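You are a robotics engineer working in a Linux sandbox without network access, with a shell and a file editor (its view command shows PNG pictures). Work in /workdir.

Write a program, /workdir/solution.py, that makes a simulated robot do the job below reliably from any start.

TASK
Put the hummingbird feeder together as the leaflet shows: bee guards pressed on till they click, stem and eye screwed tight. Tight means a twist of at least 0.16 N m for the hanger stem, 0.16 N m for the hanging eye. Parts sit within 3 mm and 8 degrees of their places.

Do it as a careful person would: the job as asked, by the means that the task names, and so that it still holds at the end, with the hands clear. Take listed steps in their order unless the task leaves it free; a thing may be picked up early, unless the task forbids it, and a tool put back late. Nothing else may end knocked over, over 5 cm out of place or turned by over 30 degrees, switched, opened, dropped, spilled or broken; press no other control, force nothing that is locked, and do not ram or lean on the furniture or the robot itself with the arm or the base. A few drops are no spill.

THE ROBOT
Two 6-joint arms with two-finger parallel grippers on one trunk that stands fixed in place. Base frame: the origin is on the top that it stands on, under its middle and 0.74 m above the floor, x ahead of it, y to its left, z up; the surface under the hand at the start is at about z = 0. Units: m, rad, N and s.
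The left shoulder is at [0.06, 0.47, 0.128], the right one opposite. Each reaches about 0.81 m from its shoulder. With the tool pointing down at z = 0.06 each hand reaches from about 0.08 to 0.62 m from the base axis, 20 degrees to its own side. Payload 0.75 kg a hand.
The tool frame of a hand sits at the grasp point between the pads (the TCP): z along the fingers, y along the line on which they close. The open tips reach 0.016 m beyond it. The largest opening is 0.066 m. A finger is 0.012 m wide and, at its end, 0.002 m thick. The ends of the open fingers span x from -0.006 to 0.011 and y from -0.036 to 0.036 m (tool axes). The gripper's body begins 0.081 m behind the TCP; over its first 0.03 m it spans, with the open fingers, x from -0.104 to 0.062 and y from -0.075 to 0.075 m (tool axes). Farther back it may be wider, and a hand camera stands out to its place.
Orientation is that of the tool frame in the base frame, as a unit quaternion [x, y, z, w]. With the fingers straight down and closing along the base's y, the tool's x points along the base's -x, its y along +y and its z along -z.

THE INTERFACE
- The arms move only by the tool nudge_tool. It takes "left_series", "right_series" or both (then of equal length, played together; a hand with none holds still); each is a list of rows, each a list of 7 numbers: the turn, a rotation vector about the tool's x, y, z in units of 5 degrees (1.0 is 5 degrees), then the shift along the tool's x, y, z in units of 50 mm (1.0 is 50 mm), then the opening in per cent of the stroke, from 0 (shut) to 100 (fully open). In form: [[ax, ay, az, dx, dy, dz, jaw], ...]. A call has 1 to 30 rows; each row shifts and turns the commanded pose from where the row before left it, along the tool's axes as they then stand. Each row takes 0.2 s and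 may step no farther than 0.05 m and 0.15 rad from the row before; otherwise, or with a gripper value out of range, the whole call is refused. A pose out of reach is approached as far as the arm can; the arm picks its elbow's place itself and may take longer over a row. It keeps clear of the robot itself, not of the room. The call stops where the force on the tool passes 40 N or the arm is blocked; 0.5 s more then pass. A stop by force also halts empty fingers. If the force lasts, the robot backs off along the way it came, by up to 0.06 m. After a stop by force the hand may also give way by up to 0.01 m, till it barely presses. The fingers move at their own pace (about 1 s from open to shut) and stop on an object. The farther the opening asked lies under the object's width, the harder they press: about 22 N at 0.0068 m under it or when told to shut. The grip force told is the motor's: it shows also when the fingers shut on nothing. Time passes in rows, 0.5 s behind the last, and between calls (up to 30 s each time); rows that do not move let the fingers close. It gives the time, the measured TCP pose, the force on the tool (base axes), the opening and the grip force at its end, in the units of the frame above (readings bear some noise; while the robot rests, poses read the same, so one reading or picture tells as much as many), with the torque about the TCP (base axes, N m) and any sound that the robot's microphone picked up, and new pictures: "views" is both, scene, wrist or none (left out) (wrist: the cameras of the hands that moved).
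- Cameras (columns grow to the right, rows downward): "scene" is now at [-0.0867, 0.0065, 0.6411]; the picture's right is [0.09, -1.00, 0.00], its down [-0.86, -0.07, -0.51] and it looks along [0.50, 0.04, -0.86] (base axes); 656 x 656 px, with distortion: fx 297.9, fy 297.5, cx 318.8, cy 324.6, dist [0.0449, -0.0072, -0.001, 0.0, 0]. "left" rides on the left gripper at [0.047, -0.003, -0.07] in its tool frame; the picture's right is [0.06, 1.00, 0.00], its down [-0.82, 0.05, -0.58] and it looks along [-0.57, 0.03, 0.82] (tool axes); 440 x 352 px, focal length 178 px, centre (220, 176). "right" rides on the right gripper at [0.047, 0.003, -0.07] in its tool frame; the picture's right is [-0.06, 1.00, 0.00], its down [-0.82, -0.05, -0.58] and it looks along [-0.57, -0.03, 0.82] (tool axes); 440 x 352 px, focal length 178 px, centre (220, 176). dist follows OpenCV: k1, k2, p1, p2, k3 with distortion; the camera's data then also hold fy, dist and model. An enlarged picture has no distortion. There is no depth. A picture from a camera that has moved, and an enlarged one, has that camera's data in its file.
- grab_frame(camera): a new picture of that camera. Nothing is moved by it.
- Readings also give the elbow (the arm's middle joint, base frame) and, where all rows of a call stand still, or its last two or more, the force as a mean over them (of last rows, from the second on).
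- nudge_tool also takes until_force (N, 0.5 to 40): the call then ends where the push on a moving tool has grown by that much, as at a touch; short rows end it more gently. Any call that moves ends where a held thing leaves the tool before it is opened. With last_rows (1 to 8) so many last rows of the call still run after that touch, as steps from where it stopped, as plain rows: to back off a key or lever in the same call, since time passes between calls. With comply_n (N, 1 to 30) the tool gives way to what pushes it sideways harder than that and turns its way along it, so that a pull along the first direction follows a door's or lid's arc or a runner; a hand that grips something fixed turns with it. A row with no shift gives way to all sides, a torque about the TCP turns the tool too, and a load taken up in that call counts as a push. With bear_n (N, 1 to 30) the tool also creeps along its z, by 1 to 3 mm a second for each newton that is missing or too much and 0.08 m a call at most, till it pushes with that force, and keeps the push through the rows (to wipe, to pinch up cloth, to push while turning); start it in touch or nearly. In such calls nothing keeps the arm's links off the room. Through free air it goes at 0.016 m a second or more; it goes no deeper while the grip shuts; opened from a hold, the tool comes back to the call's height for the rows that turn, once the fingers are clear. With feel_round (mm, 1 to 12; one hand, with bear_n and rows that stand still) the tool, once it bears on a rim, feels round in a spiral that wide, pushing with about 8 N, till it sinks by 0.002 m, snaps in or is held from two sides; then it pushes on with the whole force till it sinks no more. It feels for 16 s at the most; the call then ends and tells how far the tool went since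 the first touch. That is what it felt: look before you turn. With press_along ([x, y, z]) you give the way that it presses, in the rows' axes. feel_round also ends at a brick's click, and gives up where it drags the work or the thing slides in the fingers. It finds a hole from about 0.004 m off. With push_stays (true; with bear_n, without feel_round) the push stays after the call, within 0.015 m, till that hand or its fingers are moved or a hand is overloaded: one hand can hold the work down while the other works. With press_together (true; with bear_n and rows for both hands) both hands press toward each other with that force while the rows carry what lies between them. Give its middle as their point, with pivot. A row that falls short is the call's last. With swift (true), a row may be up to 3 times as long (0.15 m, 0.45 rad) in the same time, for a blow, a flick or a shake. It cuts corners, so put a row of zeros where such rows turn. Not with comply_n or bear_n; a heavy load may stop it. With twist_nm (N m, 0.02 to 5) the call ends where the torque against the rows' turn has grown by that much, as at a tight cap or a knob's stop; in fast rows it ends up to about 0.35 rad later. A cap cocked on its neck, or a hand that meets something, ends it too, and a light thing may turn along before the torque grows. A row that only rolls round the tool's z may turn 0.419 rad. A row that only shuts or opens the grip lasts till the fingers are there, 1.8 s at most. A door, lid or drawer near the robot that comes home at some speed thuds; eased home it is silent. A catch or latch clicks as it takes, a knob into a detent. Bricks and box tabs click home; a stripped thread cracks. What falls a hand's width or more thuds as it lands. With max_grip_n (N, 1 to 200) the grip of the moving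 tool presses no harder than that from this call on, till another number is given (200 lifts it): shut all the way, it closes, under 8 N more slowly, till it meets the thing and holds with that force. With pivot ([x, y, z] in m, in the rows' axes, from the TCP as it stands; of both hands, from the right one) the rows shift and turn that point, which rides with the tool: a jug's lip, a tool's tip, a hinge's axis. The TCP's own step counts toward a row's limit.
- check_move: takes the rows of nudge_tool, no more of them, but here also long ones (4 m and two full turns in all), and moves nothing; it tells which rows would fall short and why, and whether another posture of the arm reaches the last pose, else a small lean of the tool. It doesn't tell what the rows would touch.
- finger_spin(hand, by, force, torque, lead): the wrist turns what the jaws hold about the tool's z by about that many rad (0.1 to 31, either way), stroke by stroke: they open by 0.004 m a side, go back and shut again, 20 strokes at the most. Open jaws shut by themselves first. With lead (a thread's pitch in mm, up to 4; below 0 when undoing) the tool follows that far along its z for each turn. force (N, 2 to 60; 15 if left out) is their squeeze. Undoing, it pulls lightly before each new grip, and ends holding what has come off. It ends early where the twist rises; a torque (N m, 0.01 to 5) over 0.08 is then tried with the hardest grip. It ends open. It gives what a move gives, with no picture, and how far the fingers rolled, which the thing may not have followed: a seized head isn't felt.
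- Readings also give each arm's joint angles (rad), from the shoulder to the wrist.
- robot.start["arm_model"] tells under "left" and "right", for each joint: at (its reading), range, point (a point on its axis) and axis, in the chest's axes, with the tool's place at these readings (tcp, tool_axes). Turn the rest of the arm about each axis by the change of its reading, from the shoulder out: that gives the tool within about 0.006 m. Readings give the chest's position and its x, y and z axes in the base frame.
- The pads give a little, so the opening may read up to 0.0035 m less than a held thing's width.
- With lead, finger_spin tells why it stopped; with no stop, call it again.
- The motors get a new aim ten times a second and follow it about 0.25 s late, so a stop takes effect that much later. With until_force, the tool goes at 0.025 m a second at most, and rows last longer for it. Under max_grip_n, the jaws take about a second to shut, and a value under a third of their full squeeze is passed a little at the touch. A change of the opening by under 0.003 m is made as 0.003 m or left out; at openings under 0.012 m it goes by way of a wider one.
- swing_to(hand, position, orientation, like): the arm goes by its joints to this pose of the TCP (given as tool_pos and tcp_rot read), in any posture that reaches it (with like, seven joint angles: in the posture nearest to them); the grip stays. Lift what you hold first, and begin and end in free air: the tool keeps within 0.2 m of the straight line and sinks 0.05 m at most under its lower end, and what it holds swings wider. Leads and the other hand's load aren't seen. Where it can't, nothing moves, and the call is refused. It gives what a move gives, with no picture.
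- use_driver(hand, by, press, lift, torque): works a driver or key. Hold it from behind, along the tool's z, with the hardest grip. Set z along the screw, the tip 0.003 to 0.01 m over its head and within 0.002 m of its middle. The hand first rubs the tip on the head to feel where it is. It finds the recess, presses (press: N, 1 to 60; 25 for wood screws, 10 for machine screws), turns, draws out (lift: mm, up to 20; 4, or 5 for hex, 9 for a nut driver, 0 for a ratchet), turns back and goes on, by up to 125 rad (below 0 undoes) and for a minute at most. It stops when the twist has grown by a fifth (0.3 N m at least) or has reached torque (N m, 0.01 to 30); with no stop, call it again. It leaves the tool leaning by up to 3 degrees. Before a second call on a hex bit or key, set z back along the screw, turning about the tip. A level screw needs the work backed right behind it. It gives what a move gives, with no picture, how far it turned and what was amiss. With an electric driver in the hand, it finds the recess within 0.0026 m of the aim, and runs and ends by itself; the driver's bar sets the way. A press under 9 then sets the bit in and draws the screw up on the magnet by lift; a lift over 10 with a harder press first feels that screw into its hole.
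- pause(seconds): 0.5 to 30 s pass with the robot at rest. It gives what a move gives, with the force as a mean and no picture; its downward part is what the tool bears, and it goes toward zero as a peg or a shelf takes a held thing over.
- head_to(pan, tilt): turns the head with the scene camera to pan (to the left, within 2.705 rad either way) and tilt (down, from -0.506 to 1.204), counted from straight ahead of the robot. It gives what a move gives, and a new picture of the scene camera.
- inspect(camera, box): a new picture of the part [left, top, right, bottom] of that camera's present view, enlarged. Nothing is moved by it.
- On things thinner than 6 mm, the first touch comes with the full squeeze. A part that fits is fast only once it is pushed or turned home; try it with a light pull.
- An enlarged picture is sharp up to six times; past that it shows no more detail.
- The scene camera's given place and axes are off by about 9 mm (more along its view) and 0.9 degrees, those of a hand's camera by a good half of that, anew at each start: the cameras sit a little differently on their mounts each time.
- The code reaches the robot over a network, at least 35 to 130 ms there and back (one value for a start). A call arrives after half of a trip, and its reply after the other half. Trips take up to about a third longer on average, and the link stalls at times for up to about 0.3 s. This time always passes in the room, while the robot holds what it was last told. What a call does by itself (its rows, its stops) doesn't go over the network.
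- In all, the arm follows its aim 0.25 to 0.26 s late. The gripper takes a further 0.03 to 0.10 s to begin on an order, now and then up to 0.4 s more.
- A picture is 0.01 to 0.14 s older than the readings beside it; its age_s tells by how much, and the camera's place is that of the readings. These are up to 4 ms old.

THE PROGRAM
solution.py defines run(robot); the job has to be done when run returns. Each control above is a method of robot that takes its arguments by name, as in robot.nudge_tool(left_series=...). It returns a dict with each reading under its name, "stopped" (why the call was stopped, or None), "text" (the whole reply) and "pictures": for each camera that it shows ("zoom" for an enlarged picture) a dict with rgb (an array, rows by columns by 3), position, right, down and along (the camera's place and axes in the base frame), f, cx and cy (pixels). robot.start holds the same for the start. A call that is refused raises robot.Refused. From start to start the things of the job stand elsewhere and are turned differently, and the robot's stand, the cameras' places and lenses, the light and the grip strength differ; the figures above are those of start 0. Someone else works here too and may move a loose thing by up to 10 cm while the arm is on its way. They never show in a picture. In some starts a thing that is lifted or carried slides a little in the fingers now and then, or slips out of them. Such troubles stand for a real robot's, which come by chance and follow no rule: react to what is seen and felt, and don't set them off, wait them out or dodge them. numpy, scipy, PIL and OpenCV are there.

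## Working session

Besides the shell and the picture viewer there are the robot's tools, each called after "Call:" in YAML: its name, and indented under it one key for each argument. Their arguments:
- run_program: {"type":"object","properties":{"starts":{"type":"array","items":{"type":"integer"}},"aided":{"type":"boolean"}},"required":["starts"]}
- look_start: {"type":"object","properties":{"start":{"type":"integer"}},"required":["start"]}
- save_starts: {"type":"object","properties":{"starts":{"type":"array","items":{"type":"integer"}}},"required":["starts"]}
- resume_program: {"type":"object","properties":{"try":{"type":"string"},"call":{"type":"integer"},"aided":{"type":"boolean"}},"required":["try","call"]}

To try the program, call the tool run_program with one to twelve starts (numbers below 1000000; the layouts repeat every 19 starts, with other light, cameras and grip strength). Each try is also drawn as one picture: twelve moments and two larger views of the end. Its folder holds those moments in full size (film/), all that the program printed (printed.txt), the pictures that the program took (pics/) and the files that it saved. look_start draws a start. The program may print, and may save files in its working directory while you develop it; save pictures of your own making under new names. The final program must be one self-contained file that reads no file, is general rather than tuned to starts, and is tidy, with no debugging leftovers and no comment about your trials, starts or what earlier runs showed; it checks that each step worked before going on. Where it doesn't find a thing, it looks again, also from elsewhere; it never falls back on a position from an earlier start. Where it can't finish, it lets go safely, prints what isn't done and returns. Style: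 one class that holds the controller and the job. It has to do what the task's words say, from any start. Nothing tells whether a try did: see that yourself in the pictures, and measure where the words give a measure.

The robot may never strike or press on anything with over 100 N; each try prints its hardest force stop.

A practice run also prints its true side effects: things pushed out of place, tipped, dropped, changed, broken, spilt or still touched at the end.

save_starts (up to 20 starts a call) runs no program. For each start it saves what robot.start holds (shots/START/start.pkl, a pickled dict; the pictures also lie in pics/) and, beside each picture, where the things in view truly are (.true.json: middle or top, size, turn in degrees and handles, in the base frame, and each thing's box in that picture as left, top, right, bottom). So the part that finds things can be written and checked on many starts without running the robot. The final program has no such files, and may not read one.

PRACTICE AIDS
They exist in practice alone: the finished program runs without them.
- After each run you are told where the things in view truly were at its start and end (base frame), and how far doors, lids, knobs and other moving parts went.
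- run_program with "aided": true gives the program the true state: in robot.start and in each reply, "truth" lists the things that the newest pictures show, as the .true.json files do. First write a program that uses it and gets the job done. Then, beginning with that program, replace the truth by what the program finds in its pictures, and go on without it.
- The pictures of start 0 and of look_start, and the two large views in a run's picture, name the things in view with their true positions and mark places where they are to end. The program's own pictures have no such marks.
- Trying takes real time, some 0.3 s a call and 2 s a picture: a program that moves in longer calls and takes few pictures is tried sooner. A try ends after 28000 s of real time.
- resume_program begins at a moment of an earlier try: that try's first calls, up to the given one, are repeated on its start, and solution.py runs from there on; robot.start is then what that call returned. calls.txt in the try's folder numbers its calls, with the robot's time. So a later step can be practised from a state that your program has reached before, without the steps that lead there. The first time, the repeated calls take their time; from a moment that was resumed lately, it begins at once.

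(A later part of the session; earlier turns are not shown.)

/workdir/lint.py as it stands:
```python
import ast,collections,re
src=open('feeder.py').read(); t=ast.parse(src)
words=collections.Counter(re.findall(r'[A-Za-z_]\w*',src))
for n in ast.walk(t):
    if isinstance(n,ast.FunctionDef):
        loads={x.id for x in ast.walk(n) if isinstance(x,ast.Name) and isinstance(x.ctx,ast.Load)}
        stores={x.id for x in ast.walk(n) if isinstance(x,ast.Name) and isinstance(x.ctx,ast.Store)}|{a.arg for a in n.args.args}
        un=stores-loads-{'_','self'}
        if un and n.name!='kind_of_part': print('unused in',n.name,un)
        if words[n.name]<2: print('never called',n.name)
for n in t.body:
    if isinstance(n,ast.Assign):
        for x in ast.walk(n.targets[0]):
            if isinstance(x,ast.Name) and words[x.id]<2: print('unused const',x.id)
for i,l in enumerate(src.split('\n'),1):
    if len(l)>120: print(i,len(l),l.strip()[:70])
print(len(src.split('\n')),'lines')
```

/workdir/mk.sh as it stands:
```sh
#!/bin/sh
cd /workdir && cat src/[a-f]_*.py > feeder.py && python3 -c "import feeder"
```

Call:
run_program:
  starts: [60,61,62,65,66,67,68]
  aided: true

```text
start 60: the program crashed; ended at 164 s after 94 calls; force stops 0; side effects: none; picture: runs/036_start60/film.png
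truly, at the start (base frame, m): feeder dish middle [0.332, 0.174, 0.032], turned 123.0 degrees; feeder cover middle [0.447, 0.443, 0.014], turned -89.0 degrees; feeder flower middle [0.368, -0.161, 0.008], turned -20.0 degrees; feeder flower middle [0.469, -0.318, 0.008], turned 38.0 degrees; feeder flower middle [0.061, -0.246, 0.008], turned 102.0 degrees; feeder flower middle [0.208, -0.28, 0.008], turned -76.0 degrees; feeder flower middle [0.264, -0.06, 0.008], turned 2.0 degrees; ant moat middle [0.454, -0.01, 0.012], turned -33.0 degrees; bee guard middle [0.216, -0.031, 0.008], turned -165.0 degrees; bee guard middle [0.41, -0.249, 0.008], turned -168.0 degrees; bee guard middle [0.262, 0.018, 0.008], turned -74.0 degrees; bee guard middle [0.288, -0.354, 0.008], turned -94.0 degrees; bee guard middle [0.046, -0.121, 0.008], turned 98.0 degrees; hanger stem middle [0.55, 0.254, 0.01], turned -55.0 degrees; hanging eye middle [0.238, -0.21, 0.008], turned 59.0 degrees; hummingbird feeder leaflet middle [0.623, -0.234, 0.133], turned -85.0 degrees
truly, at the end (base frame, m): feeder dish middle [0.273, 0.002, 0.032], turned 86.0 degrees; feeder cover middle [0.415, 0.324, 0.014], turned -82.0 degrees; feeder flower middle [0.368, -0.161, 0.008], turned -20.0 degrees; feeder flower middle [0.469, -0.318, 0.008], turned 38.0 degrees; feeder flower middle [0.061, -0.246, 0.008], turned 102.0 degrees; feeder flower middle [0.208, -0.28, 0.008], turned -76.0 degrees; feeder flower middle [0.491, 0.176, 0.008], turned 62.0 degrees; ant moat middle [0.454, -0.01, 0.012], turned -33.0 degrees; bee guard middle [0.292, 0.327, 0.008], turned -87.0 degrees; bee guard middle [0.41, -0.249, 0.008], turned -168.0 degrees; bee guard middle [0.19, 0.253, 0.008], turned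 46.0 degrees; bee guard middle [0.288, -0.354, 0.008], turned -94.0 degrees; bee guard middle [0.046, -0.121, 0.008], turned 98.0 degrees; hanging eye middle [0.238, -0.21, 0.008], turned 59.0 degrees; hummingbird feeder leaflet middle [0.623, -0.234, 0.133], turned -85.0 degrees
Traceback (most recent call last):
  File "solution.py", line 12, in run
    s.travel(arm,T,s.chart()); s.set_jaw(arm,STROKE); s.forget(s.cover); s.withdraw(arm); s.park(arm); s.save('dropped')
    ~~~~~~~~^^^^^^^^^^^^^^^^^
  File "/workdir/feeder.py", line 1252, in travel
    self.drive(arm, way, pace=0.8 if self.load(arm) else 1.0)
    ~~~~~~~~~~^^^^^^^^^^^^^^^^^^^^^^^^^^^^^^^^^^^^^^^^^^^^^^^
  File "/workdir/feeder.py", line 1117, in drive
    self.follow(arm, np.transpose([np.interp(times, length, column) for column in path.T]))
    ~~~~~~~~~~~^^^^^^^^^^^^^^^^^^^^^^^^^^^^^^^^^^^^^^^^^^^^^^^^^^^^^^^^^^^^^^^^^^^^^^^^^^^^
  File "/workdir/dev.py", line 85, in follow
    super().follow(arm,goals)
    ~~~~~~~~~~~~~~^^^^^^^^^^^
  File "/workdir/feeder.py", line 1103, in follow
    self.send(arm, aims + aims[-1:])
    ~~~~~~~~~^^^^^^^^^^^^^^^^^^^^^^^
  File "/workdir/feeder.py", line 1084, in send
    self.lose(held)
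    ~~~~~~~~~^^^^^^
  File "/workdir/feeder.py", line 1094, in lose
    raise RuntimeError(f"the {part.kind} has slipped out of the fingers")
RuntimeError: the cover has slipped out of the fingers

start 61: the program ran to its end; ended at 246 s after 156 calls; force stops 0; side effects: none; picture: runs/036_start61/film.png
truly, at the start (base frame, m): feeder dish middle [0.342, 0.068, 0.032], turned -96.0 degrees; feeder cover middle [0.335, 0.406, 0.014], turned 160.0 degrees; feeder flower middle [0.192, 0.23, 0.008], turned 14.0 degrees; feeder flower middle [0.197, -0.169, 0.008], turned 5.0 degrees; feeder flower middle [0.053, 0.077, 0.008], turned -123.0 degrees; feeder flower middle [0.132, -0.256, 0.008], turned -159.0 degrees; feeder flower middle [0.37, -0.168, 0.008], turned 30.0 degrees; ant moat middle [0.166, 0.072, 0.012], turned -178.0 degrees; bee guard middle [0.516, 0.115, 0.008], turned -131.0 degrees; bee guard middle [0.307, -0.153, 0.008], turned -50.0 degrees; bee guard middle [0.239, -0.101, 0.008], turned -51.0 degrees; bee guard middle [0.287, -0.088, 0.008], turned 31.0 degrees; bee guard middle [0.368, -0.087, 0.008], turned 130.0 degrees; hanger stem middle [0.568, 0.226, 0.01], turned 150.0 degrees; hanging eye middle [0.122, -0.16, 0.008], turned 43.0 degrees; hummingbird feeder leaflet middle [0.538, -0.256, 0.133], turned -94.0 degrees
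truly, at the end (base frame, m): feeder dish middle [0.269, -0.002, 0.032], turned -117.0 degrees; feeder cover middle [0.27, -0.002, 0.044], turned 149.0 degrees; feeder flower middle [0.232, 0.041, 0.042], turned 4.0 degrees; feeder flower middle [0.197, -0.169, 0.008], turned 5.0 degrees; feeder flower middle [0.053, 0.077, 0.008], turned -123.0 degrees; feeder flower middle [0.132, -0.256, 0.008], turned -159.0 degrees; feeder flower middle [0.37, -0.168, 0.008], turned 30.0 degrees; ant moat middle [0.31, 0.223, 0.012], turned -178.0 degrees; bee guard middle [0.516, 0.115, 0.008], turned -131.0 degrees; bee guard middle [0.307, -0.153, 0.008], turned -50.0 degrees; bee guard middle [0.23, -0.248, 0.008], turned -32.0 degrees; bee guard middle [0.306, -0.25, 0.008], turned 29.0 degrees; bee guard middle [0.368, -0.087, 0.008], turned 130.0 degrees; hanger stem middle [0.568, 0.226, 0.01], turned 150.0 degrees; hanging eye middle [0.122, -0.16, 0.008], turned 43.0 degrees; hummingbird feeder leaflet middle [0.538, -0.256, 0.133], turned -94.0 degrees
dish 0.09 [([0.27, -0.002, 0.044], 0)]
Not done: flower, flower, flower, flower, guard, guard, guard, guard, guard, stem, moat, eye

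start 62: the program ran to its end; ended at 384 s after 218 calls; force stops 0; side effects: none; picture: runs/036_start62/film.png
truly, at the start (base frame, m): feeder dish middle [0.388, 0.108, 0.032], turned 8.0 degrees; feeder cover middle [0.291, 0.463, 0.014], turned -64.0 degrees; feeder flower middle [0.209, -0.265, 0.008], turned 14.0 degrees; feeder flower middle [0.399, -0.173, 0.008], turned 119.0 degrees; feeder flower middle [0.069, -0.063, 0.008], turned 180.0 degrees; feeder flower middle [0.145, -0.227, 0.008], turned 83.0 degrees; feeder flower middle [0.147, 0.026, 0.008], turned -66.0 degrees; ant moat middle [0.338, 0.25, 0.012], turned -32.0 degrees; bee guard middle [0.086, -0.13, 0.008], turned 31.0 degrees; bee guard middle [0.319, -0.091, 0.008], turned -22.0 degrees; bee guard middle [0.269, 0.037, 0.008], turned -166.0 degrees; bee guard middle [0.239, 0.084, 0.008], turned 106.0 degrees; bee guard middle [0.322, -0.161, 0.008], turned -150.0 degrees; hanger stem middle [0.489, 0.343, 0.01], turned 68.0 degrees; hanging eye middle [0.289, -0.037, 0.008], turned -110.0 degrees; hummingbird feeder leaflet middle [0.616, -0.116, 0.133], turned -92.0 degrees
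truly, at the end (base frame, m): feeder dish middle [0.261, -0.004, 0.032], turned 9.0 degrees; feeder cover middle [0.262, -0.004, 0.044], turned -70.0 degrees; feeder flower middle [0.209, -0.265, 0.008], turned 14.0 degrees; feeder flower middle [0.399, -0.173, 0.008], turned 119.0 degrees; feeder flower middle [0.226, 0.041, 0.042], turned 2.0 degrees; feeder flower middle [0.145, -0.227, 0.008], turned 83.0 degrees; feeder flower middle [0.198, 0.204, 0.008], turned -124.0 degrees; ant moat middle [0.338, 0.25, 0.012], turned -32.0 degrees; bee guard middle [0.086, -0.13, 0.008], turned 31.0 degrees; bee guard middle [0.327, -0.252, 0.008], turned -21.0 degrees; bee guard middle [0.251, -0.2, 0.008], turned -126.0 degrees; bee guard middle [0.254, 0.296, 0.008], turned 85.0 degrees; bee guard middle [0.322, -0.161, 0.008], turned -150.0 degrees; hanger stem middle [0.489, 0.343, 0.01], turned 68.0 degrees; hanging eye middle [0.427, -0.103, 0.008], turned -11.0 degrees
Setback: the hand hasn't got to its aim
dish 0.04 [([0.262, -0.004, 0.044], 0)]
Not done: flower, flower, flower, flower, guard, guard, guard, guard, guard, stem, moat, eye

start 65: the program ran to its end; ended at 195 s after 116 calls; force stops 0; side effects: none; picture: runs/036_start65/film.png
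truly, at the start (base frame, m): feeder dish middle [0.532, 0.357, 0.032], turned -104.0 degrees; feeder cover middle [0.268, 0.331, 0.014], turned -168.0 degrees; feeder flower middle [0.342, -0.107, 0.008], turned 161.0 degrees; feeder flower middle [0.413, -0.009, 0.008], turned 3.0 degrees; feeder flower middle [0.259, -0.154, 0.008], turned -176.0 degrees; feeder flower middle [0.126, -0.249, 0.008], turned -124.0 degrees; feeder flower middle [0.45, -0.175, 0.008], turned 111.0 degrees; ant moat middle [0.255, -0.007, 0.012], turned 41.0 degrees; bee guard middle [0.316, -0.293, 0.008], turned 41.0 degrees; bee guard middle [0.243, -0.364, 0.008], turned -23.0 degrees; bee guard middle [0.467, -0.349, 0.008], turned 149.0 degrees; bee guard middle [0.43, -0.077, 0.008], turned 144.0 degrees; bee guard middle [0.317, -0.207, 0.008], turned 157.0 degrees; hanger stem middle [0.487, 0.013, 0.01], turned -80.0 degrees; hanging eye middle [0.537, 0.225, 0.008], turned 87.0 degrees; hummingbird feeder leaflet middle [0.66, -0.283, 0.133], turned -97.0 degrees
truly, at the end (base frame, m): feeder dish middle [0.254, 0.0, 0.032], turned 155.0 degrees; feeder cover middle [0.254, 0.0, 0.044], turned -172.0 degrees; feeder flower middle [0.342, -0.107, 0.008], turned 161.0 degrees; feeder flower middle [0.413, -0.009, 0.008], turned 3.0 degrees; feeder flower middle [0.228, -0.052, 0.042], turned -100.0 degrees; feeder flower middle [0.126, -0.249, 0.008], turned -124.0 degrees; feeder flower middle [0.45, -0.175, 0.008], turned 111.0 degrees; ant moat middle [0.393, 0.125, 0.012], turned 83.0 degrees; bee guard middle [0.316, -0.293, 0.008], turned 41.0 degrees; bee guard middle [0.243, -0.364, 0.008], turned -23.0 degrees; bee guard middle [0.467, -0.349, 0.008],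 turned 149.0 degrees; bee guard middle [0.43, -0.077, 0.008], turned 144.0 degrees; bee guard middle [0.317, -0.207, 0.008], turned 157.0 degrees; hanger stem middle [0.491, 0.014, 0.01], turned -3.0 degrees; hanging eye middle [0.537, 0.225, 0.008], turned 87.0 degrees
moat 0.03 [([0.254, 0.0, 0.044], 0)]
Not done: flower, flower, flower, flower, guard, guard, guard, guard, guard, stem, moat, eye

start 66: the program ran to its end; ended at 262 s after 162 calls; force stops 0; side effects: none; picture: runs/036_start66/film.png
truly, at the start (base frame, m): feeder dish middle [0.332, 0.014, 0.032], turned 173.0 degrees; feeder cover middle [0.332, 0.386, 0.014], turned 31.0 degrees; feeder flower middle [0.253, -0.243, 0.008], turned -150.0 degrees; feeder flower middle [0.302, -0.352, 0.008], turned -41.0 degrees; feeder flower middle [0.157, -0.205, 0.008], turned -2.0 degrees; feeder flower middle [0.389, -0.167, 0.008], turned -85.0 degrees; feeder flower middle [0.161, 0.017, 0.008], turned -38.0 degrees; ant moat middle [0.142, -0.116, 0.012], turned -175.0 degrees; bee guard middle [0.447, 0.13, 0.008], turned 136.0 degrees; bee guard middle [0.299, -0.171, 0.008], turned -126.0 degrees; bee guard middle [0.206, -0.153, 0.008], turned -148.0 degrees; bee guard middle [0.456, -0.109, 0.008], turned -88.0 degrees; bee guard middle [0.316, -0.294, 0.008], turned 133.0 degrees; hanger stem middle [0.16, 0.147, 0.01], turned 76.0 degrees; hanging eye middle [0.308, 0.166, 0.008], turned 150.0 degrees; hummingbird feeder leaflet middle [0.637, -0.178, 0.133], turned -94.0 degrees
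truly, at the end (base frame, m): feeder dish middle [0.257, -0.003, 0.032], turned 173.0 degrees; feeder cover middle [0.258, -0.003, 0.044], turned 52.0 degrees; feeder flower middle [0.253, -0.243, 0.008], turned -150.0 degrees; feeder flower middle [0.238, -0.057, 0.042], turned -21.0 degrees; feeder flower middle [0.157, -0.205, 0.008], turned -2.0 degrees; feeder flower middle [0.389, -0.167, 0.008], turned -85.0 degrees; feeder flower middle [0.215, 0.226, 0.008], turned -39.0 degrees; ant moat middle [0.343, -0.23, 0.012], turned -174.0 degrees; bee guard middle [0.447, 0.13, 0.008], turned 136.0 degrees; bee guard middle [0.299, -0.171, 0.008], turned -126.0 degrees; bee guard middle [0.206, -0.153, 0.008], turned -148.0 degrees; bee guard middle [0.456, -0.109, 0.008], turned -88.0 degrees; bee guard middle [0.316, -0.294, 0.008], turned 133.0 degrees; hanger stem middle [0.16, 0.147, 0.01], turned 76.0 degrees; hanging eye middle [0.305, 0.166, 0.008], turned 152.0 degrees
Setback: the dish isn't as it was seen
eye 0.07 [([0.258, -0.003, 0.044], 0)]
Not done: flower, flower, flower, flower, guard, guard, guard, guard, guard, stem, moat, eye

start 67: the program ran to its end; ended at 262 s after 160 calls; force stops 0; side effects: none; picture: runs/036_start67/film.png
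truly, at the start (base frame, m): feeder dish middle [0.232, 0.085, 0.032], turned 83.0 degrees; feeder cover middle [0.366, 0.328, 0.014], turned -4.0 degrees; feeder flower middle [0.319, -0.137, 0.008], turned -25.0 degrees; feeder flower middle [0.219, -0.351, 0.008], turned 50.0 degrees; feeder flower middle [0.085, -0.225, 0.008], turned 177.0 degrees; feeder flower middle [0.155, 0.21, 0.008], turned -2.0 degrees; feeder flower middle [0.295, -0.35, 0.008], turned 91.0 degrees; ant moat middle [0.091, -0.134, 0.012], turned -50.0 degrees; bee guard middle [0.284, -0.078, 0.008], turned -136.0 degrees; bee guard middle [0.291, -0.245, 0.008], turned -106.0 degrees; bee guard middle [0.441, 0.071, 0.008], turned -159.0 degrees; bee guard middle [0.166, -0.214, 0.008], turned -27.0 degrees; bee guard middle [0.253, -0.235, 0.008], turned -137.0 degrees; hanger stem middle [0.409, -0.035, 0.01], turned -19.0 degrees; hanging eye middle [0.188, -0.091, 0.008], turned 170.0 degrees; hummingbird feeder leaflet middle [0.559, -0.297, 0.133], turned -91.0 degrees
truly, at the end (base frame, m): feeder dish middle [0.277, 0.005, 0.032], turned 82.0 degrees; feeder cover middle [0.278, 0.004, 0.044], turned 4.0 degrees; feeder flower middle [0.319, -0.137, 0.008], turned -25.0 degrees; feeder flower middle [0.219, -0.351, 0.008], turned 50.0 degrees; feeder flower middle [0.085, -0.225, 0.008], turned 177.0 degrees; feeder flower middle [0.241, 0.048, 0.042], turned 6.0 degrees; feeder flower middle [0.295, -0.35, 0.008], turned 91.0 degrees; ant moat middle [0.091, -0.134, 0.012], turned -50.0 degrees; bee guard middle [0.39, -0.218, 0.008], turned -33.0 degrees; bee guard middle [0.291, -0.245, 0.008], turned -106.0 degrees; bee guard middle [0.441, 0.071, 0.008], turned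 -159.0 degrees; bee guard middle [0.166, -0.214, 0.008], turned -27.0 degrees; bee guard middle [0.253, -0.235, 0.008], turned -137.0 degrees; hanger stem middle [0.414, -0.144, 0.044], turned 96.0 degrees; hanging eye middle [0.216, -0.192, 0.008], turned 91.0 degrees; hummingbird feeder leaflet middle [0.559, -0.297, 0.133], turned -91.0 degrees
dish 0.012 [([0.278, 0.004, 0.044], 0)]
Not done: flower, flower, flower, flower, guard, guard, guard, guard, guard, stem, moat, eye

start 68: the program ran to its end; ended at 252 s after 161 calls; force stops 0; side effects: none; picture: runs/036_start68/film.png
truly, at the start (base frame, m): feeder dish middle [0.33, -0.1, 0.032], turned -90.0 degrees; feeder cover middle [0.143, 0.242, 0.014], turned -51.0 degrees; feeder flower middle [0.177, -0.163, 0.008], turned 6.0 degrees; feeder flower middle [0.37, -0.404, 0.008], turned -59.0 degrees; feeder flower middle [0.411, -0.264, 0.008], turned -29.0 degrees; feeder flower middle [0.441, -0.046, 0.008], turned 1.0 degrees; feeder flower middle [0.188, 0.044, 0.008], turned 40.0 degrees; ant moat middle [0.24, -0.232, 0.012], turned -26.0 degrees; bee guard middle [0.343, -0.225, 0.008], turned 130.0 degrees; bee guard middle [0.204, -0.404, 0.008], turned -85.0 degrees; bee guard middle [0.159, -0.309, 0.008], turned -132.0 degrees; bee guard middle [0.387, -0.211, 0.008], turned 170.0 degrees; bee guard middle [0.219, -0.079, 0.008], turned -153.0 degrees; hanger stem middle [0.518, 0.039, 0.01], turned -1.0 degrees; hanging eye middle [0.518, -0.118, 0.008], turned 136.0 degrees; hummingbird feeder leaflet middle [0.622, -0.46, 0.133], turned -97.0 degrees
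truly, at the end (base frame, m): feeder dish middle [0.263, -0.007, 0.032], turned -93.0 degrees; feeder cover middle [0.263, -0.007, 0.044], turned -3.0 degrees; feeder flower middle [0.177, -0.163, 0.008], turned 6.0 degrees; feeder flower middle [0.261, -0.065, 0.042], turned -3.0 degrees; feeder flower middle [0.411, -0.264, 0.008], turned -29.0 degrees; feeder flower middle [0.441, -0.046, 0.008], turned 1.0 degrees; feeder flower middle [0.403, 0.11, 0.008], turned 62.0 degrees; ant moat middle [0.24, -0.232, 0.012], turned -26.0 degrees; bee guard middle [0.343, -0.225, 0.008], turned 130.0 degrees; bee guard middle [0.204, -0.404, 0.008], turned -85.0 degrees; bee guard middle [0.159, -0.309, 0.008], turned -132.0 degrees; bee guard middle [0.387, -0.211, 0.008], turned 170.0 degrees; bee guard middle [0.329, 0.184, 0.008], turned -70.0 degrees; hanger stem middle [0.518, 0.043, 0.01], turned 76.0 degrees; hanging eye middle [0.518, -0.118, 0.008], turned 136.0 degrees; hummingbird feeder leaflet middle [0.622, -0.46, 0.133], turned -97.0 degrees
flower 0.01 [([0.263, -0.007, 0.044], 0)]
Not done: flower, flower, flower, flower, guard, guard, guard, guard, guard, stem, moat, eye
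```

```bash
cd /workdir && ./mk.sh; python3 lint.py; wc -l feeder.py; grep -n -i -E "trial|debug|start [0-9]|run [0-9]|earlier|TODO|truth|open\(|np\.load|imwrite" feeder.py | head -30
```

```text
never called __init__
1849 lines
1848 feeder.py
816:        trials = [(AGREEMENT, before)]
822:            trials.append((np.mean([fit.share * (fit.surprise < 36) for fit in fits] or [0]), self.belief()))
823:            if trials[-1][0] > 0.87:
825:        best = max(trials, key=lambda trial: trial[0])[1]
930:        def trial(window, bonus):
934:        seen, hidden, trials = part.T, self.hidden(view, part), [trial(None, 0.1)]
937:        for tilt in KINDS[part.kind].grips if trials[0][0] < 0.95 else ():
940:            trials.append(trial(0, 0))
941:        _, part.T, self.P, window = max(trials, key=lambda result: result[0])
959:                todo = [middle for middle, _, _ in self.strange_blobs(view, colour)
961:                if not todo:
963:                done.append(todo[0])
964:                near = self.picture(view.camera, todo[0], 165)
```

```bash
cd /workdir && sed -n 1,520p feeder.py
```

```text
"""Puts the hummingbird feeder together as its leaflet shows.

The parts are found by their colour and outline.  One Kalman filter holds the poses of all parts
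and the errors of the cameras and arms, and every picture refines it.  Grasps and paths are planned
on a height map of the table, and each step is checked by sight and feel before the next begins.
"""
from contextlib import suppress
from itertools import islice, product
from types import SimpleNamespace as Record

import cv2
import numpy as np
from scipy.spatial.distance import cdist
from scipy.spatial.transform import Rotation

MM = 0.001
DEG = np.pi / 180
X, Y, Z = 0, 1, 2


def require(condition, trouble):
    if not condition:
        raise RuntimeError(trouble)


# ---------------------------------------------------------------- rigid motions (4 x 4, stackable)

def shift(offset):
    offset = np.asarray(offset, float)
    T = np.tile(np.eye(4), offset.shape[:-1] + (1, 1))
    T[..., :3, 3] = offset
    return T


def rise(height):
    return shift([0, 0, height])


def turn(axis, angle):
    angle = np.asarray(angle, float)
    T = np.tile(np.eye(4), angle.shape + (1, 1))
    a, b = (axis + 1) % 3, (axis + 2) % 3
    T[..., a, a] = T[..., b, b] = np.cos(angle)
    T[..., b, a], T[..., a, b] = np.sin(angle), -np.sin(angle)
    return T


def inverse(T):
    return np.linalg.inv(T)


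def step(twist):
    """The motion of a shift (first three numbers) and a rotation vector (last three)."""
    T = shift(twist[:3])
    T[:3, :3] = Rotation.from_rotvec(twist[3:]).as_matrix()
    return T


def gap(A, B):
    """The twist that leads from A to B, in A's axes."""
    D = inverse(A) @ B
    return np.concatenate([D[..., :3, 3], Rotation.from_matrix(D[..., :3, :3]).as_rotvec()], -1)


def adjoint(T):
    R = T[:3, :3]
    return np.block([[R, np.cross(T[:3, 3], R.T).T], [np.zeros((3, 3)), R]])


def carry(T, points):
    return points @ np.swapaxes(T[..., :3, :3], -1, -2) + T[..., None, :3, 3]


def spread(T, sigma):
    """The covariance, in T's axes, of errors that are given along the base axes."""
    A = np.kron(np.eye(2), T[:3, :3].T)
    return A @ np.diag(np.square(sigma)) @ A.T


def heading(vector):
    return np.arctan2(vector[..., 1], vector[..., 0])


def lean(T):
    """The angle between a frame's z axis and the vertical."""
    return np.arccos(np.clip(T[..., 2, 2], -1, 1))


def apart(a, b):
    """The distance of two places, seen from above."""
    return np.linalg.norm(np.asarray(a)[..., :2] - np.asarray(b)[..., :2], axis=-1)


def wrap(angle, period=2 * np.pi):
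    return (angle + period / 2) % period - period / 2


# ---------------------------------------------------------------- the arms

SHOULDERS = {"left": (0.06, 0.47, 0.128), "right": (0.06, -0.47, 0.128)}
UPPER_ARM, FOREARM, HAND = (0.06, 0, 0.3), 0.3, 0.1998
JOINT_AXES = (Z, Y, Y, X, Y, X)
JOINT_LOW = np.array([-1.1, -1.7, 0.55, -2.6, 0.25, -2.9])  # of the right arm; the left one mirrors it
JOINT_HIGH = np.array([1.335, 1.12, 2.9, 2.6, 2.08, 2.9])
SWING_STOP = 1.344  # an aim for the first joint beyond this would end the call
RESERVE = np.array([0.008, 0.08, 0.2, 0.08, 0.08, 0.08])  # beyond these limits, for getting out of a pose
# How far each joint stays behind its aim, in rad: a fixed part, and one for each metre of stretch.
SAG = np.array([[0, 9, -9, 0, 0, 0], [0, -64, 0, 0, 0, 0]]) * 0.001
FRICTION = np.array([[6, 0, 6, 3.5, 3, 5], [0, 24, 0, 0, 0, 0]]) * 0.001
STIFFNESS = 200.0  # of shoulder and elbow, N m per rad
DOWN = turn(Y, np.pi)
STROKE = 66 * MM
PLAY = 16 * MM  # how much wider than a part the fingers open
PAD_X, TIP_Z = 3 * MM, 16 * MM  # the middle of the fingertips, in the tool frame


def links(side, q):
    """The frames of the six joints and of the tool."""
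    offsets = (shift(SHOULDERS[side]), np.eye(4), shift(UPPER_ARM) @ turn(Y, -np.pi / 2),
               shift([FOREARM, 0, 0]), np.eye(4), np.eye(4))
    frames, T = [], np.eye(4)
    for j, (offset, axis) in enumerate(zip(offsets, JOINT_AXES)):
        T = T @ offset @ turn(axis, q[..., j])
        frames.append(T)
    return frames + [T @ turn(Y, np.pi / 2) @ rise(HAND)]


def forward(side, q):
    return links(side, q)[-1]


def backward(side, T):
    """The joint angles for a tool pose, elbow up."""
    wrist = T[..., :3, 3] - HAND * T[..., :3, 2] - SHOULDERS[side]
    upper, crook = np.hypot(UPPER_ARM[0], UPPER_ARM[2]), np.arctan2(UPPER_ARM[0], UPPER_ARM[2])
    span = (wrist ** 2).sum(-1) - upper ** 2 - FOREARM ** 2
    bend = np.arccos(np.clip(span / (2 * upper * FOREARM), -1, 1))
    swing = heading(wrist)
    pitch = (np.arctan2(np.hypot(wrist[..., 0], wrist[..., 1]), wrist[..., 2]) - crook
             - np.arctan2(FOREARM * np.sin(bend), upper + FOREARM * np.cos(bend)))
    M = turn(Y, np.pi / 2 - pitch - bend - crook) @ turn(Z, -swing) @ T @ turn(Y, -np.pi / 2)
    return np.stack([swing, pitch, bend + crook, np.arctan2(M[..., 1, 0], -M[..., 2, 0]),
                     np.arccos(np.clip(M[..., 0, 0], -1, 1)),
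                     np.arctan2(M[..., 0, 1], M[..., 0, 2])], -1)


def reachable(side, q, reserve=0):
    q = q * [-1 if side == "left" else 1, 1, 1, 1, 1, 1]
    return ((q > JOINT_LOW - reserve) & (q < JOINT_HIGH + reserve)).all(-1)


def spares_robot(side, T):
    """Whether the robot lets a tool come this near to the arm's base and to the camera's pole."""
    body = carry(T, np.array([[-2, 36, -53], [-2, -36, -53], [-88, 0, -133], [0, 0, -143]]) * MM)
    knuckles = carry(T, np.array([[0, 20, -30], [0, -20, -30]]) * MM)
    off_base = np.linalg.norm(body - [*SHOULDERS[side][:2], 0.036], axis=-1)
    return (off_base > [0.166, 0.166, 0.154, 0.206]).all(-1) & (apart(knuckles, (0, 0)) > 0.092).all(-1)


def levers(side, q):
    """How a turn of each joint moves the TCP, one joint a row."""
    *frames, tool = links(side, q)
    return np.array([np.cross(T[:3, axis], (tool - T)[:3, 3]) for T, axis in zip(frames, JOINT_AXES)])


def box_faces(low, high, pitch):
    """Points on the faces of a box given in mm."""
    axes = [np.linspace(a, b, int((b - a) / pitch) + 2) for a, b in zip(low, high)]
    points = np.stack(np.meshgrid(*axes), -1).reshape(-1, 3)
    return points[((points == low) | (points == high)).any(1)] * MM


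GRIPPER_PIECES = [box_faces((-28, -75, -112), (32, 75, -81), 18),
                  box_faces((-106, -25, -135), (62, 25, -81), 18),
                  box_faces((30, -20, -81), (62, 20, -60), 18),
                  box_faces((-45, -45, -235), (45, 45, -112), 30)]
GRIPPER_BODY = np.concatenate(GRIPPER_PIECES)
FOREARM_BODY = box_faces((0, -35, -35), (300, 35, 35), 35)
FINGER_SECTIONS = np.array([  # z, least x, greatest x, inner y, outer y
    [16, -2, 8, 0, 2], [-20, -14.5, 15, 3.5, 18.5], [-45, -20, 23, 5, 42], [-81, -22, 24, 0, 42]])


def fingers(width):
    """The cross sections of both fingers: [finger, section, point, xyz]."""
    depth = np.r_[0, 0.15, 0.3, 0.45, 0.6, 0.8, 1, 1.3, 1.6, 2, 2.5, 3]
    z, x0, x1, y0, y1 = (np.interp(depth, range(4), column) * MM for column in FINGER_SECTIONS.T)
    one = np.stack([np.c_[x0 + (x1 - x0) * a, y + width / 2, z]
                    for a in np.linspace(0, 1, 5) for y in (y0, y1)], 1)
    return np.stack([one, one * [1, -1, 1]])


# ---------------------------------------------------------------- the parts (sizes in mm)

def turned(profile, at=(0, 0), sides=32):
    """The corners of a convex piece with these (radius, height) pairs."""
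    a = np.arange(sides) * 2 * np.pi / sides
    return np.concatenate([np.c_[at[0] + r * np.cos(a), at[1] + r * np.sin(a), np.full(sides, z)]
                           for r, z in profile])


def around(piece, count, phase=0):
    return list(carry(turn(Z, phase + np.arange(count) * 2 * np.pi / count), piece))


def hoop(radius, tube, count):
    section = turned([(tube, 0)], (radius, 0), 12)[:, [0, 2, 1]]
    return around(np.r_[section, carry(turn(Z, 2 * np.pi / count), section)], count)


def solid(colour, sharp, rough=()):
    """A shape of convex pieces.  The outline of the rough ones is trusted less."""
    pieces = list(sharp) + list(rough)
    ends = np.cumsum([0] + [len(piece) for piece in pieces])
    points = np.concatenate(pieces) * MM
    low, high = points.min(0), points.max(0)
    return Record(colour=colour, points=points, pieces=[slice(*e) for e in zip(ends, ends[1:])],
                  trust=np.where(np.arange(len(points)) < ends[len(sharp)], 1, 0.15),
                  middle=(low + high) / 2, radius=(high - low).max() / 2, top=high[2])


PEG_CIRCLE, DECK = 57.8, 3.4  # where the cover's pegs stand
STUD = turned([(2.85, 29), (2.85, 62.2), (1.9, 63.2)], sides=16)
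POST = turned([(9.84, 3.6), (9.84, 28.8)])
BOWL = turned([(62, 0), (78.6, 20), (78.9, 29.1)], sides=60)
SHAPES = {
    "dish": solid("warm", [POST, STUD]),
    "bowl": solid("white", [BOWL]),
    "stud": solid("gold", [turned([(2.85, 52.5), (2.85, 62.2), (1.9, 63.2)], sides=16)]),
    "tip": solid("gold", [turned([(2.83, 78.5), (2.83, 86.9), (1.9, 87.9)], sides=16)]),
    "cover": solid(
        "red",
        [turned([(82.8, 0), (82.8, 3.4)], sides=90), turned([(19, 0), (19, 23)])]
        + around(box_faces((80, -2.93, 0), (100.6, 2.93, 3.2), 30) / MM, 5, 36 * DEG),
        around(turned([(3.9, 0), (3.9, 25), (2.5, 28)], (PEG_CIRCLE, 0), 12), 5)
        + [piece + [0, 0, 2.5] for piece in hoop(100.64, 2.85, 40)]),
    "flower": solid(
        "white",
        [turned([(9.59, 0), (9.59, 15)])]
        + around(np.r_[turned([(9.97, 15)], (8.44, 0)), turned([(9.1, 8.07)], (7.9, 0))], 5, 18 * DEG)),
    "guard": solid("gold", [turned([(8.04, 0), (8.04, 9.75), (5.63, 14.7), (1, 16)])]),
    "moat": solid("red", [turned([(25.9, 0), (25.9, 20.9)], sides=60), turned([(6.5, 1), (6.5, 24)])]),
    "stem": solid("gold", [turned([(12.41, 0), (12.41, 15.7)]), turned([(6.07, 1), (6.07, 54)]),
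                           turned([(8.7, 50), (8.7, 54)]),
                           turned([(2.83, 50), (2.83, 86.9), (1.9, 87.9)], sides=16)]),
    "eye": solid("gold", [turned([(10.65, 0), (10.65, 13.3)]), turned([(7.8, 1), (7.8, 17.6)])]
                 + [piece[:, [0, 2, 1]] + [0, 0, 32.68] for piece in hoop(14.37, 2.91, 24)]),
}


def kind_of_part(count, weight, period, grips, topples=(), base=None, seat=None, entry=0, hover=0, threaded=False):
    """weight: in N.  period: the turn about its axis after which a part looks the same (0: round).
    grips: for each lean at which it can rest, (height on the axis, distance from the fingertips, width).
    topples: leans from which it falls upright.  base, seat: where it belongs.
    entry: how far above the seat it meets its peg or rod.  hover: how far above that it is aimed."""
    return Record(**locals())


KINDS = {
    "dish": kind_of_part(1, 2.5, 0, {0: (19, 11, 19.7)}),
    "cover": kind_of_part(1, 1.2, 72, {0: (14, 7, 38)}, (), "dish", (0, 0, 29), 34.2, 16),
    "flower": kind_of_part(5, 0, 72, {0: (11.5, 8, 35.5), 90: (11.5, 6, 36), 180: (11.5, 2, 35.5)}, (20, 90, 100),
                           "cover", (PEG_CIRCLE, 0, DECK), 24.6, 17),
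    "guard": kind_of_part(5, 0, 0, {0: (7, 3.5, 16), 90: (6, 6, 16), 180: (5, 4, 16)}, (15, 25, 95, 105),
                          "cover", (PEG_CIRCLE, 0, 18.4), 9.6, 17),
    "stem": kind_of_part(1, 0.8, 0, {0: (9, 5.5, 24.8), 96: (33, 7, 12.1)}, (), "dish", (0, 0, 52), 11.2, 35, True),
    "moat": kind_of_part(1, 0.2, 0, {0: (13, 8, 51.8), 90: (11, 8, 51.8)}, (20,), "stem", (0, 0, 54), 33.9, 17),
    "eye": kind_of_part(1, 0.3, 180, {0: (8, 4.5, 21.3), 104: (32.7, 4, 34.5)}, (), "stem", (0, 0, 78), 9.9, 35, True),
}


def posture(kind, T):
    """Of the leans at which a part can rest, the nearest to that of T, in degrees."""
    return min(KINDS[kind].grips, key=lambda tilt: abs(tilt * DEG - lean(T)))


def lies(kind, T):
    return posture(kind, T) % 180 > 0


def resting(kind, place, yaw, tilt=0, spin=90):
    """The pose of a part on the table with its middle over a place, its axis leaning toward yaw."""
    T = turn(Z, yaw * DEG) @ turn(Y, tilt * DEG) @ turn(Z, spin * DEG)
    shape = SHAPES[kind]
    lowest = carry(T, shape.points)[..., 2].min(-1) if tilt else 0
    middle = carry(T, shape.middle[None])[..., 0, :]
    middle[..., 2] = lowest
    return shift(place - middle) @ T


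def grasps(kind, T, tilt=0, skew=0):
    """The tool poses that grip a part at T, and the width that they grip.  tilt: about the line on which
    the fingers close.  skew: about the axis of the round piece by which a lying part is taken."""
    height, depth, width = np.array(KINDS[kind].grips[posture(kind, T)]) * MM
    if lies(kind, T):
        yaws = heading(T[:3, 2]) + np.array([0, np.pi])
    else:
        yaws = heading(T[:3, 0]) + np.arange(0, 360, {"flower": 36, "eye": 180}.get(kind, 15)) * DEG
    across = -MM if KINDS[kind].threaded and not lies(kind, T) else -PAD_X  # a screw goes by the wrist's axis
    slant = np.cross([0, 0, 1], T[:3, 2]) * (kind == "cover")  # it may lean on something
    poses = (shift((T @ rise(height))[:3, 3]) @ step(np.r_[0, 0, 0, slant])
             @ turn(Z, yaws) @ turn(Z if kind == "eye" else X, skew * DEG)
             @ DOWN @ turn(Y, tilt * DEG) @ shift([across, 0, depth - TIP_Z]))
    tips = carry(poses, fingers(width + PLAY)[:, 0].reshape(-1, 3))[..., 2].min(-1)
    floor = carry(T, SHAPES[kind].points)[:, 2].min() + 1.5 * MM
    poses[:, 2, 3] += np.maximum(floor - tips, 0)
    return poses, width


# ---------------------------------------------------------------- pictures

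def view_of(picture, camera):
    """A picture without distortion, taken by this camera."""
    image, f = picture["rgb"], picture["f"]
    centre = np.array([picture["cx"], picture["cy"]]) - 0.5
    if picture.get("dist") is not None:
        lens = np.array([[f, 0, centre[0]], [0, picture["fy"], centre[1]], [0, 0, 1]])
        plain = np.array([[f, 0, centre[0]], [0, f, centre[1]], [0, 0, 1]])
        image = cv2.undistort(image, lens, np.array(picture["dist"], float), None, plain)
    return Record(image=cv2.GaussianBlur(image.astype(np.float32), (0, 0), 0.7), f=f, centre=centre,
                  size=np.array(image.shape[1::-1]), camera=camera, colours={})


def camera_pose(picture):
    T = shift(picture["position"])
    axes = np.c_[picture["right"], picture["down"], picture["along"]]
    T[:3, :3] = Rotation.from_matrix(axes).as_matrix()
    return T


def project(view, points):
    return points[..., :2] / np.maximum(points[..., 2:], 5 * MM) * view.f + view.centre


def cast(view, T, pixels, height):
    """Where the rays through these pixels of a camera at T meet a level plane."""
    flat = (pixels - view.centre) / view.f
    rays = np.concatenate([flat, np.ones_like(flat[..., :1])], -1) @ T[:3, :3].T
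    return T[:3, 3] + rays * (height - T[2, 3]) / np.minimum(rays[..., 2:], -0.01)


def sample(view, pixels):
    return cv2.remap(view.image, pixels.astype(np.float32), None, cv2.INTER_CUBIC,
                     borderMode=cv2.BORDER_REPLICATE)


def likeness(rgb, colour):
    """From 0 to 1, how well pixels fit a part's colour."""
    if colour == "warm":
        return np.maximum(likeness(rgb, "red"), likeness(rgb, "gold"))
    r, g, b = rgb[..., 0], rgb[..., 1], rgb[..., 2]
    top = np.maximum(np.maximum(r, g), np.maximum(b, 0)) + 10
    if colour == "red":
        score = np.minimum((r - np.maximum(g, b)) / top - 0.25, 0.25 - (g - b) / top) / 0.06
    elif colour == "gold":
        score = np.minimum((np.minimum(r, g) - b) / top - 0.14, 0.45 - (r - g) / top) / 0.04
    else:
        score = np.minimum((np.minimum(np.minimum(r, g), b) / top - 0.8) / 0.03, (top - 120) / 15)
    return 1 / (1 + np.exp(-np.clip(score, -20, 20)))


def colour_map(view, colour):
    if colour not in view.colours:
        view.colours[colour] = likeness(view.image, colour)
    return view.colours[colour]


def paint(image, corners, value=1):
    """Fills the convex hull of some pixel places."""
    hull = cv2.convexHull(np.round(np.clip(corners, -4000, 4000) * 8).astype(np.int32))
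    cv2.fillConvexPoly(image, hull, value, shift=3)


def blank(view):
    return np.zeros(view.size[::-1], np.uint8)


def silhouette(view, shape, T, mask, value=1):
    """Paints a shape at T (camera frame) into a mask."""
    points = carry(T, shape.points)
    pixels = project(view, points)
    for piece in shape.pieces:
        if points[piece, 2].min() > 5 * MM:
            paint(mask, pixels[piece], value)
    return mask


def grown(mask, radius):
    return cv2.dilate(mask, cv2.getStructuringElement(cv2.MORPH_ELLIPSE, (2 * radius + 1,) * 2))


def outline(view, shape, T, hidden):
    """The visible outline of a shape: its points on the shape, pixels, normals and weights."""
    points = carry(T, shape.points)
    pixels = project(view, points).astype(np.float32)
    own = np.zeros(2 * view.size[::-1], np.uint8)
    a, b = [np.zeros(0, int)], [np.zeros(0, int)]
    for piece in shape.pieces:
        if points[piece, 2].min() > 10 * MM:
            hull = cv2.convexHull(pixels[piece], returnPoints=False)[:, 0] + piece.start
            paint(own, pixels[hull] * 2 + 0.5)
            a.append(hull)
            b.append(np.roll(hull, -1))
    a, b = np.concatenate(a), np.concatenate(b)
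    run = pixels[b] - pixels[a]
    length = np.linalg.norm(run, axis=1) + 1e-9
    begins = np.r_[0, np.cumsum(length)]
    along = np.arange(0, begins[-1], 2.0)
    k = np.searchsorted(begins, along, "right") - 1
    a, b, share = a[k], b[k], ((along - begins[k]) / length[k])[:, None]
    at = pixels[a] + run[k] * share
    normal = run[k][:, ::-1] * [1, -1] / length[k, None]
    keep = ((at > 4) & (at < view.size - 5)).all(1)
    for distance in (1.2, 3):
        u, v = np.clip(np.round((at + normal * distance) * 2 + 0.5), 0, 2 * view.size - 1).astype(int).T
        keep &= (own[v, u] == 0) & (hidden[v // 2, u // 2] == 0)
    share = share * points[a, 2:] / (share * points[a, 2:] + (1 - share) * points[b, 2:])
    on_shape = shape.points[a] * (1 - share) + shape.points[b] * share
    return on_shape[keep], at[keep], normal[keep], shape.trust[a][keep]


def find_edges(view, at, normal, colour, reach):
    """How far along each normal the part's colour ends, and where such an edge was found."""
    offsets = np.arange(-reach - 3, reach + 3.01, 0.5)
    rgb = sample(view, at[:, None] + normal[:, None] * offsets[:, None])
    slope = np.linalg.norm(rgb[:, 7:-5] - rgb[:, 5:-7], axis=2)
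    like = likeness(rgb, colour)
    inside = np.maximum(like[:, 2:-10], like[:, :-12])
    outside = np.minimum(like[:, 10:-2], like[:, 12:])
    score = slope * inside * (1 - outside) * np.exp(-0.5 * (offsets[6:-6] / reach) ** 2)
    score = score[:, 1:-1] * (slope[:, 1:-1] >= np.maximum(slope[:, :-2], slope[:, 2:]))
    i, k = np.arange(len(at)), score.argmax(1)
    before, peak, after = slope[i, k], slope[i, k + 1], slope[i, k + 2]
    fine = 0.25 * (before - after) / np.minimum(before - 2 * peak + after, -1e-6)
    return offsets[k + 7] + fine, score[i, k] > 4


def fit_outline(view, shape, start, expected, doubt, hidden):
    """Fits a shape's outline to a picture.  Gives the share of the outline that was found, how surprising
    its pose is, and the information matrix and vector about the twist from the expected pose."""
    scale = view.f / carry(start, shape.middle[None])[0, 2]
    prior = np.zeros((7, 7))
    prior[:6, :6] = np.linalg.inv(doubt)
    prior[6, 6] = 1 / (0.2 + 0.04 * MM * scale) ** 2  # a seventh unknown: edges that all lie too far out
    T, swell = start, 0.0
    for reach in (3 + MM * scale, 2.5 + 0.4 * MM * scale, 3, 2):
        on_shape, at, normal, trust = outline(view, shape, T, hidden)
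        total = len(at)
        if total < 10:
            return Record(total=total, share=0, surprise=0)
        offset, found = find_edges(view, at, normal, shape.colour, reach)
        on_shape, normal, trust = on_shape[found], normal[found], trust[found]
        edge = at[found] + normal * offset[found, None]
        for _ in range(3):
            points = carry(T, on_shape)
            error = ((project(view, points) - edge) * normal).sum(1) + swell
            slope = np.c_[normal, -(normal * points[:, :2]).sum(1) / points[:, 2]]
            slope = (slope * view.f / points[:, 2:]) @ T[:3, :3]
            J = np.c_[slope, np.cross(on_shape, slope), np.ones(len(error))]
            weight = 1.3 * trust / (1 + (error / (0.4 * reach)) ** 2) ** 2
            H, now = J.T @ (J * weight[:, None]), np.r_[gap(expected, T), swell]
            pull = H @ now - J.T @ (weight * error)
            change = np.linalg.solve(H + prior, pull) - now
            T, swell = T @ step(change[:6]), swell + change[6]
    link, moved = H[:6, 6] / (H[6, 6] + prior[6, 6]), gap(expected, T)
    return Record(total=total, share=(abs(error) < 0.8 + 0.15 * MM * scale).sum() / total,
                  surprise=moved @ prior[:6, :6] @ moved,
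                  H=H[:6, :6] - np.outer(link, H[6, :6]), pull=pull[:6] - link * pull[6])


def match_silhouette(view, shape, poses, window, hidden):
    """The best score and pose among these poses (camera frame), shifted by up to window pixels."""
    evidence = np.where(hidden, 0, 2 * colour_map(view, shape.colour) - 1).astype(np.float32)
    square = np.ones((7, 7), np.uint8)
    best = -1.0, poses[0]
    for T in poses:
        pixels = project(view, carry(T, shape.points))
        low, high = np.maximum(pixels.min(0), 0), np.minimum(pixels.max(0), view.size)
        if (high - low).min() < 3:
            continue
        cell = max(1, (high - low).max() / (160 if shape.radius > 0.06 else 56))
        corner, margin = low - 4 * cell, int(np.ceil(window / cell))
        size = np.ceil((high - low) / cell + 8).astype(int)
        mask = np.zeros(size[::-1], np.uint8)
        for piece in shape.pieces:
            paint(mask, (pixels[piece] - corner) / cell)
        inner, outer = mask - 0.8 * cv2.erode(mask, square), cv2.dilate(mask, square) - mask
        template = (inner / max(inner.sum(), 1) - outer / max(outer.sum(), 1)) / 2
        area = cv2.warpAffine(evidence, np.c_[np.eye(2) * cell, corner - margin * cell],
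                              tuple(size + 2 * margin), flags=cv2.INTER_LINEAR | cv2.WARP_INVERSE_MAP)
        _, score, _, at = cv2.minMaxLoc(cv2.matchTemplate(area, template.astype(np.float32), cv2.TM_CCORR))
        if score > best[0]:
            depth = carry(T, shape.middle[None])[0, 2]
            best = score, shift(np.r_[(np.array(at) - margin) * cell * depth / view.f, 0]) @ T
    return best


# ---------------------------------------------------------------- the map of the table

CELL = 2.5 * MM
MAP_CORNER = np.array([-0.3, -0.9])
MAP_PLACES = np.stack(np.meshgrid(MAP_CORNER[0] + CELL * np.arange(480),
                                  MAP_CORNER[1] + CELL * np.arange(720)), -1)


def look_up(chart, points):
    cells = ((points[..., :2] - MAP_CORNER) / CELL + 0.5).astype(int)
    return chart[np.clip(cells[..., 1], 0, chart.shape[0] - 1), np.clip(cells[..., 0], 0, chart.shape[1] - 1)]


def robot_heights():
    """The camera's pole and the bases of the arms."""
    heights = np.zeros(MAP_PLACES.shape[:2], np.float32)
    for radius, height in ((0.054, 0.015), (0.04, 0.05), (0.024, 1.0)):
        heights[apart(MAP_PLACES, (0, 0)) < radius] = height
    for shoulder in SHOULDERS.values():
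        offset = MAP_PLACES - shoulder[:2]
        heights[(offset[..., 0] < 0) & (abs(offset[..., 1]) < 0.06)] = 0.09
        for radius, height in ((0.108, 0.025), (0.075, 0.08), (0.06, 0.19)):
            heights = np.maximum(heights, np.float32(height) * (apart(MAP_PLACES, shoulder) < radius))
    return heights
```

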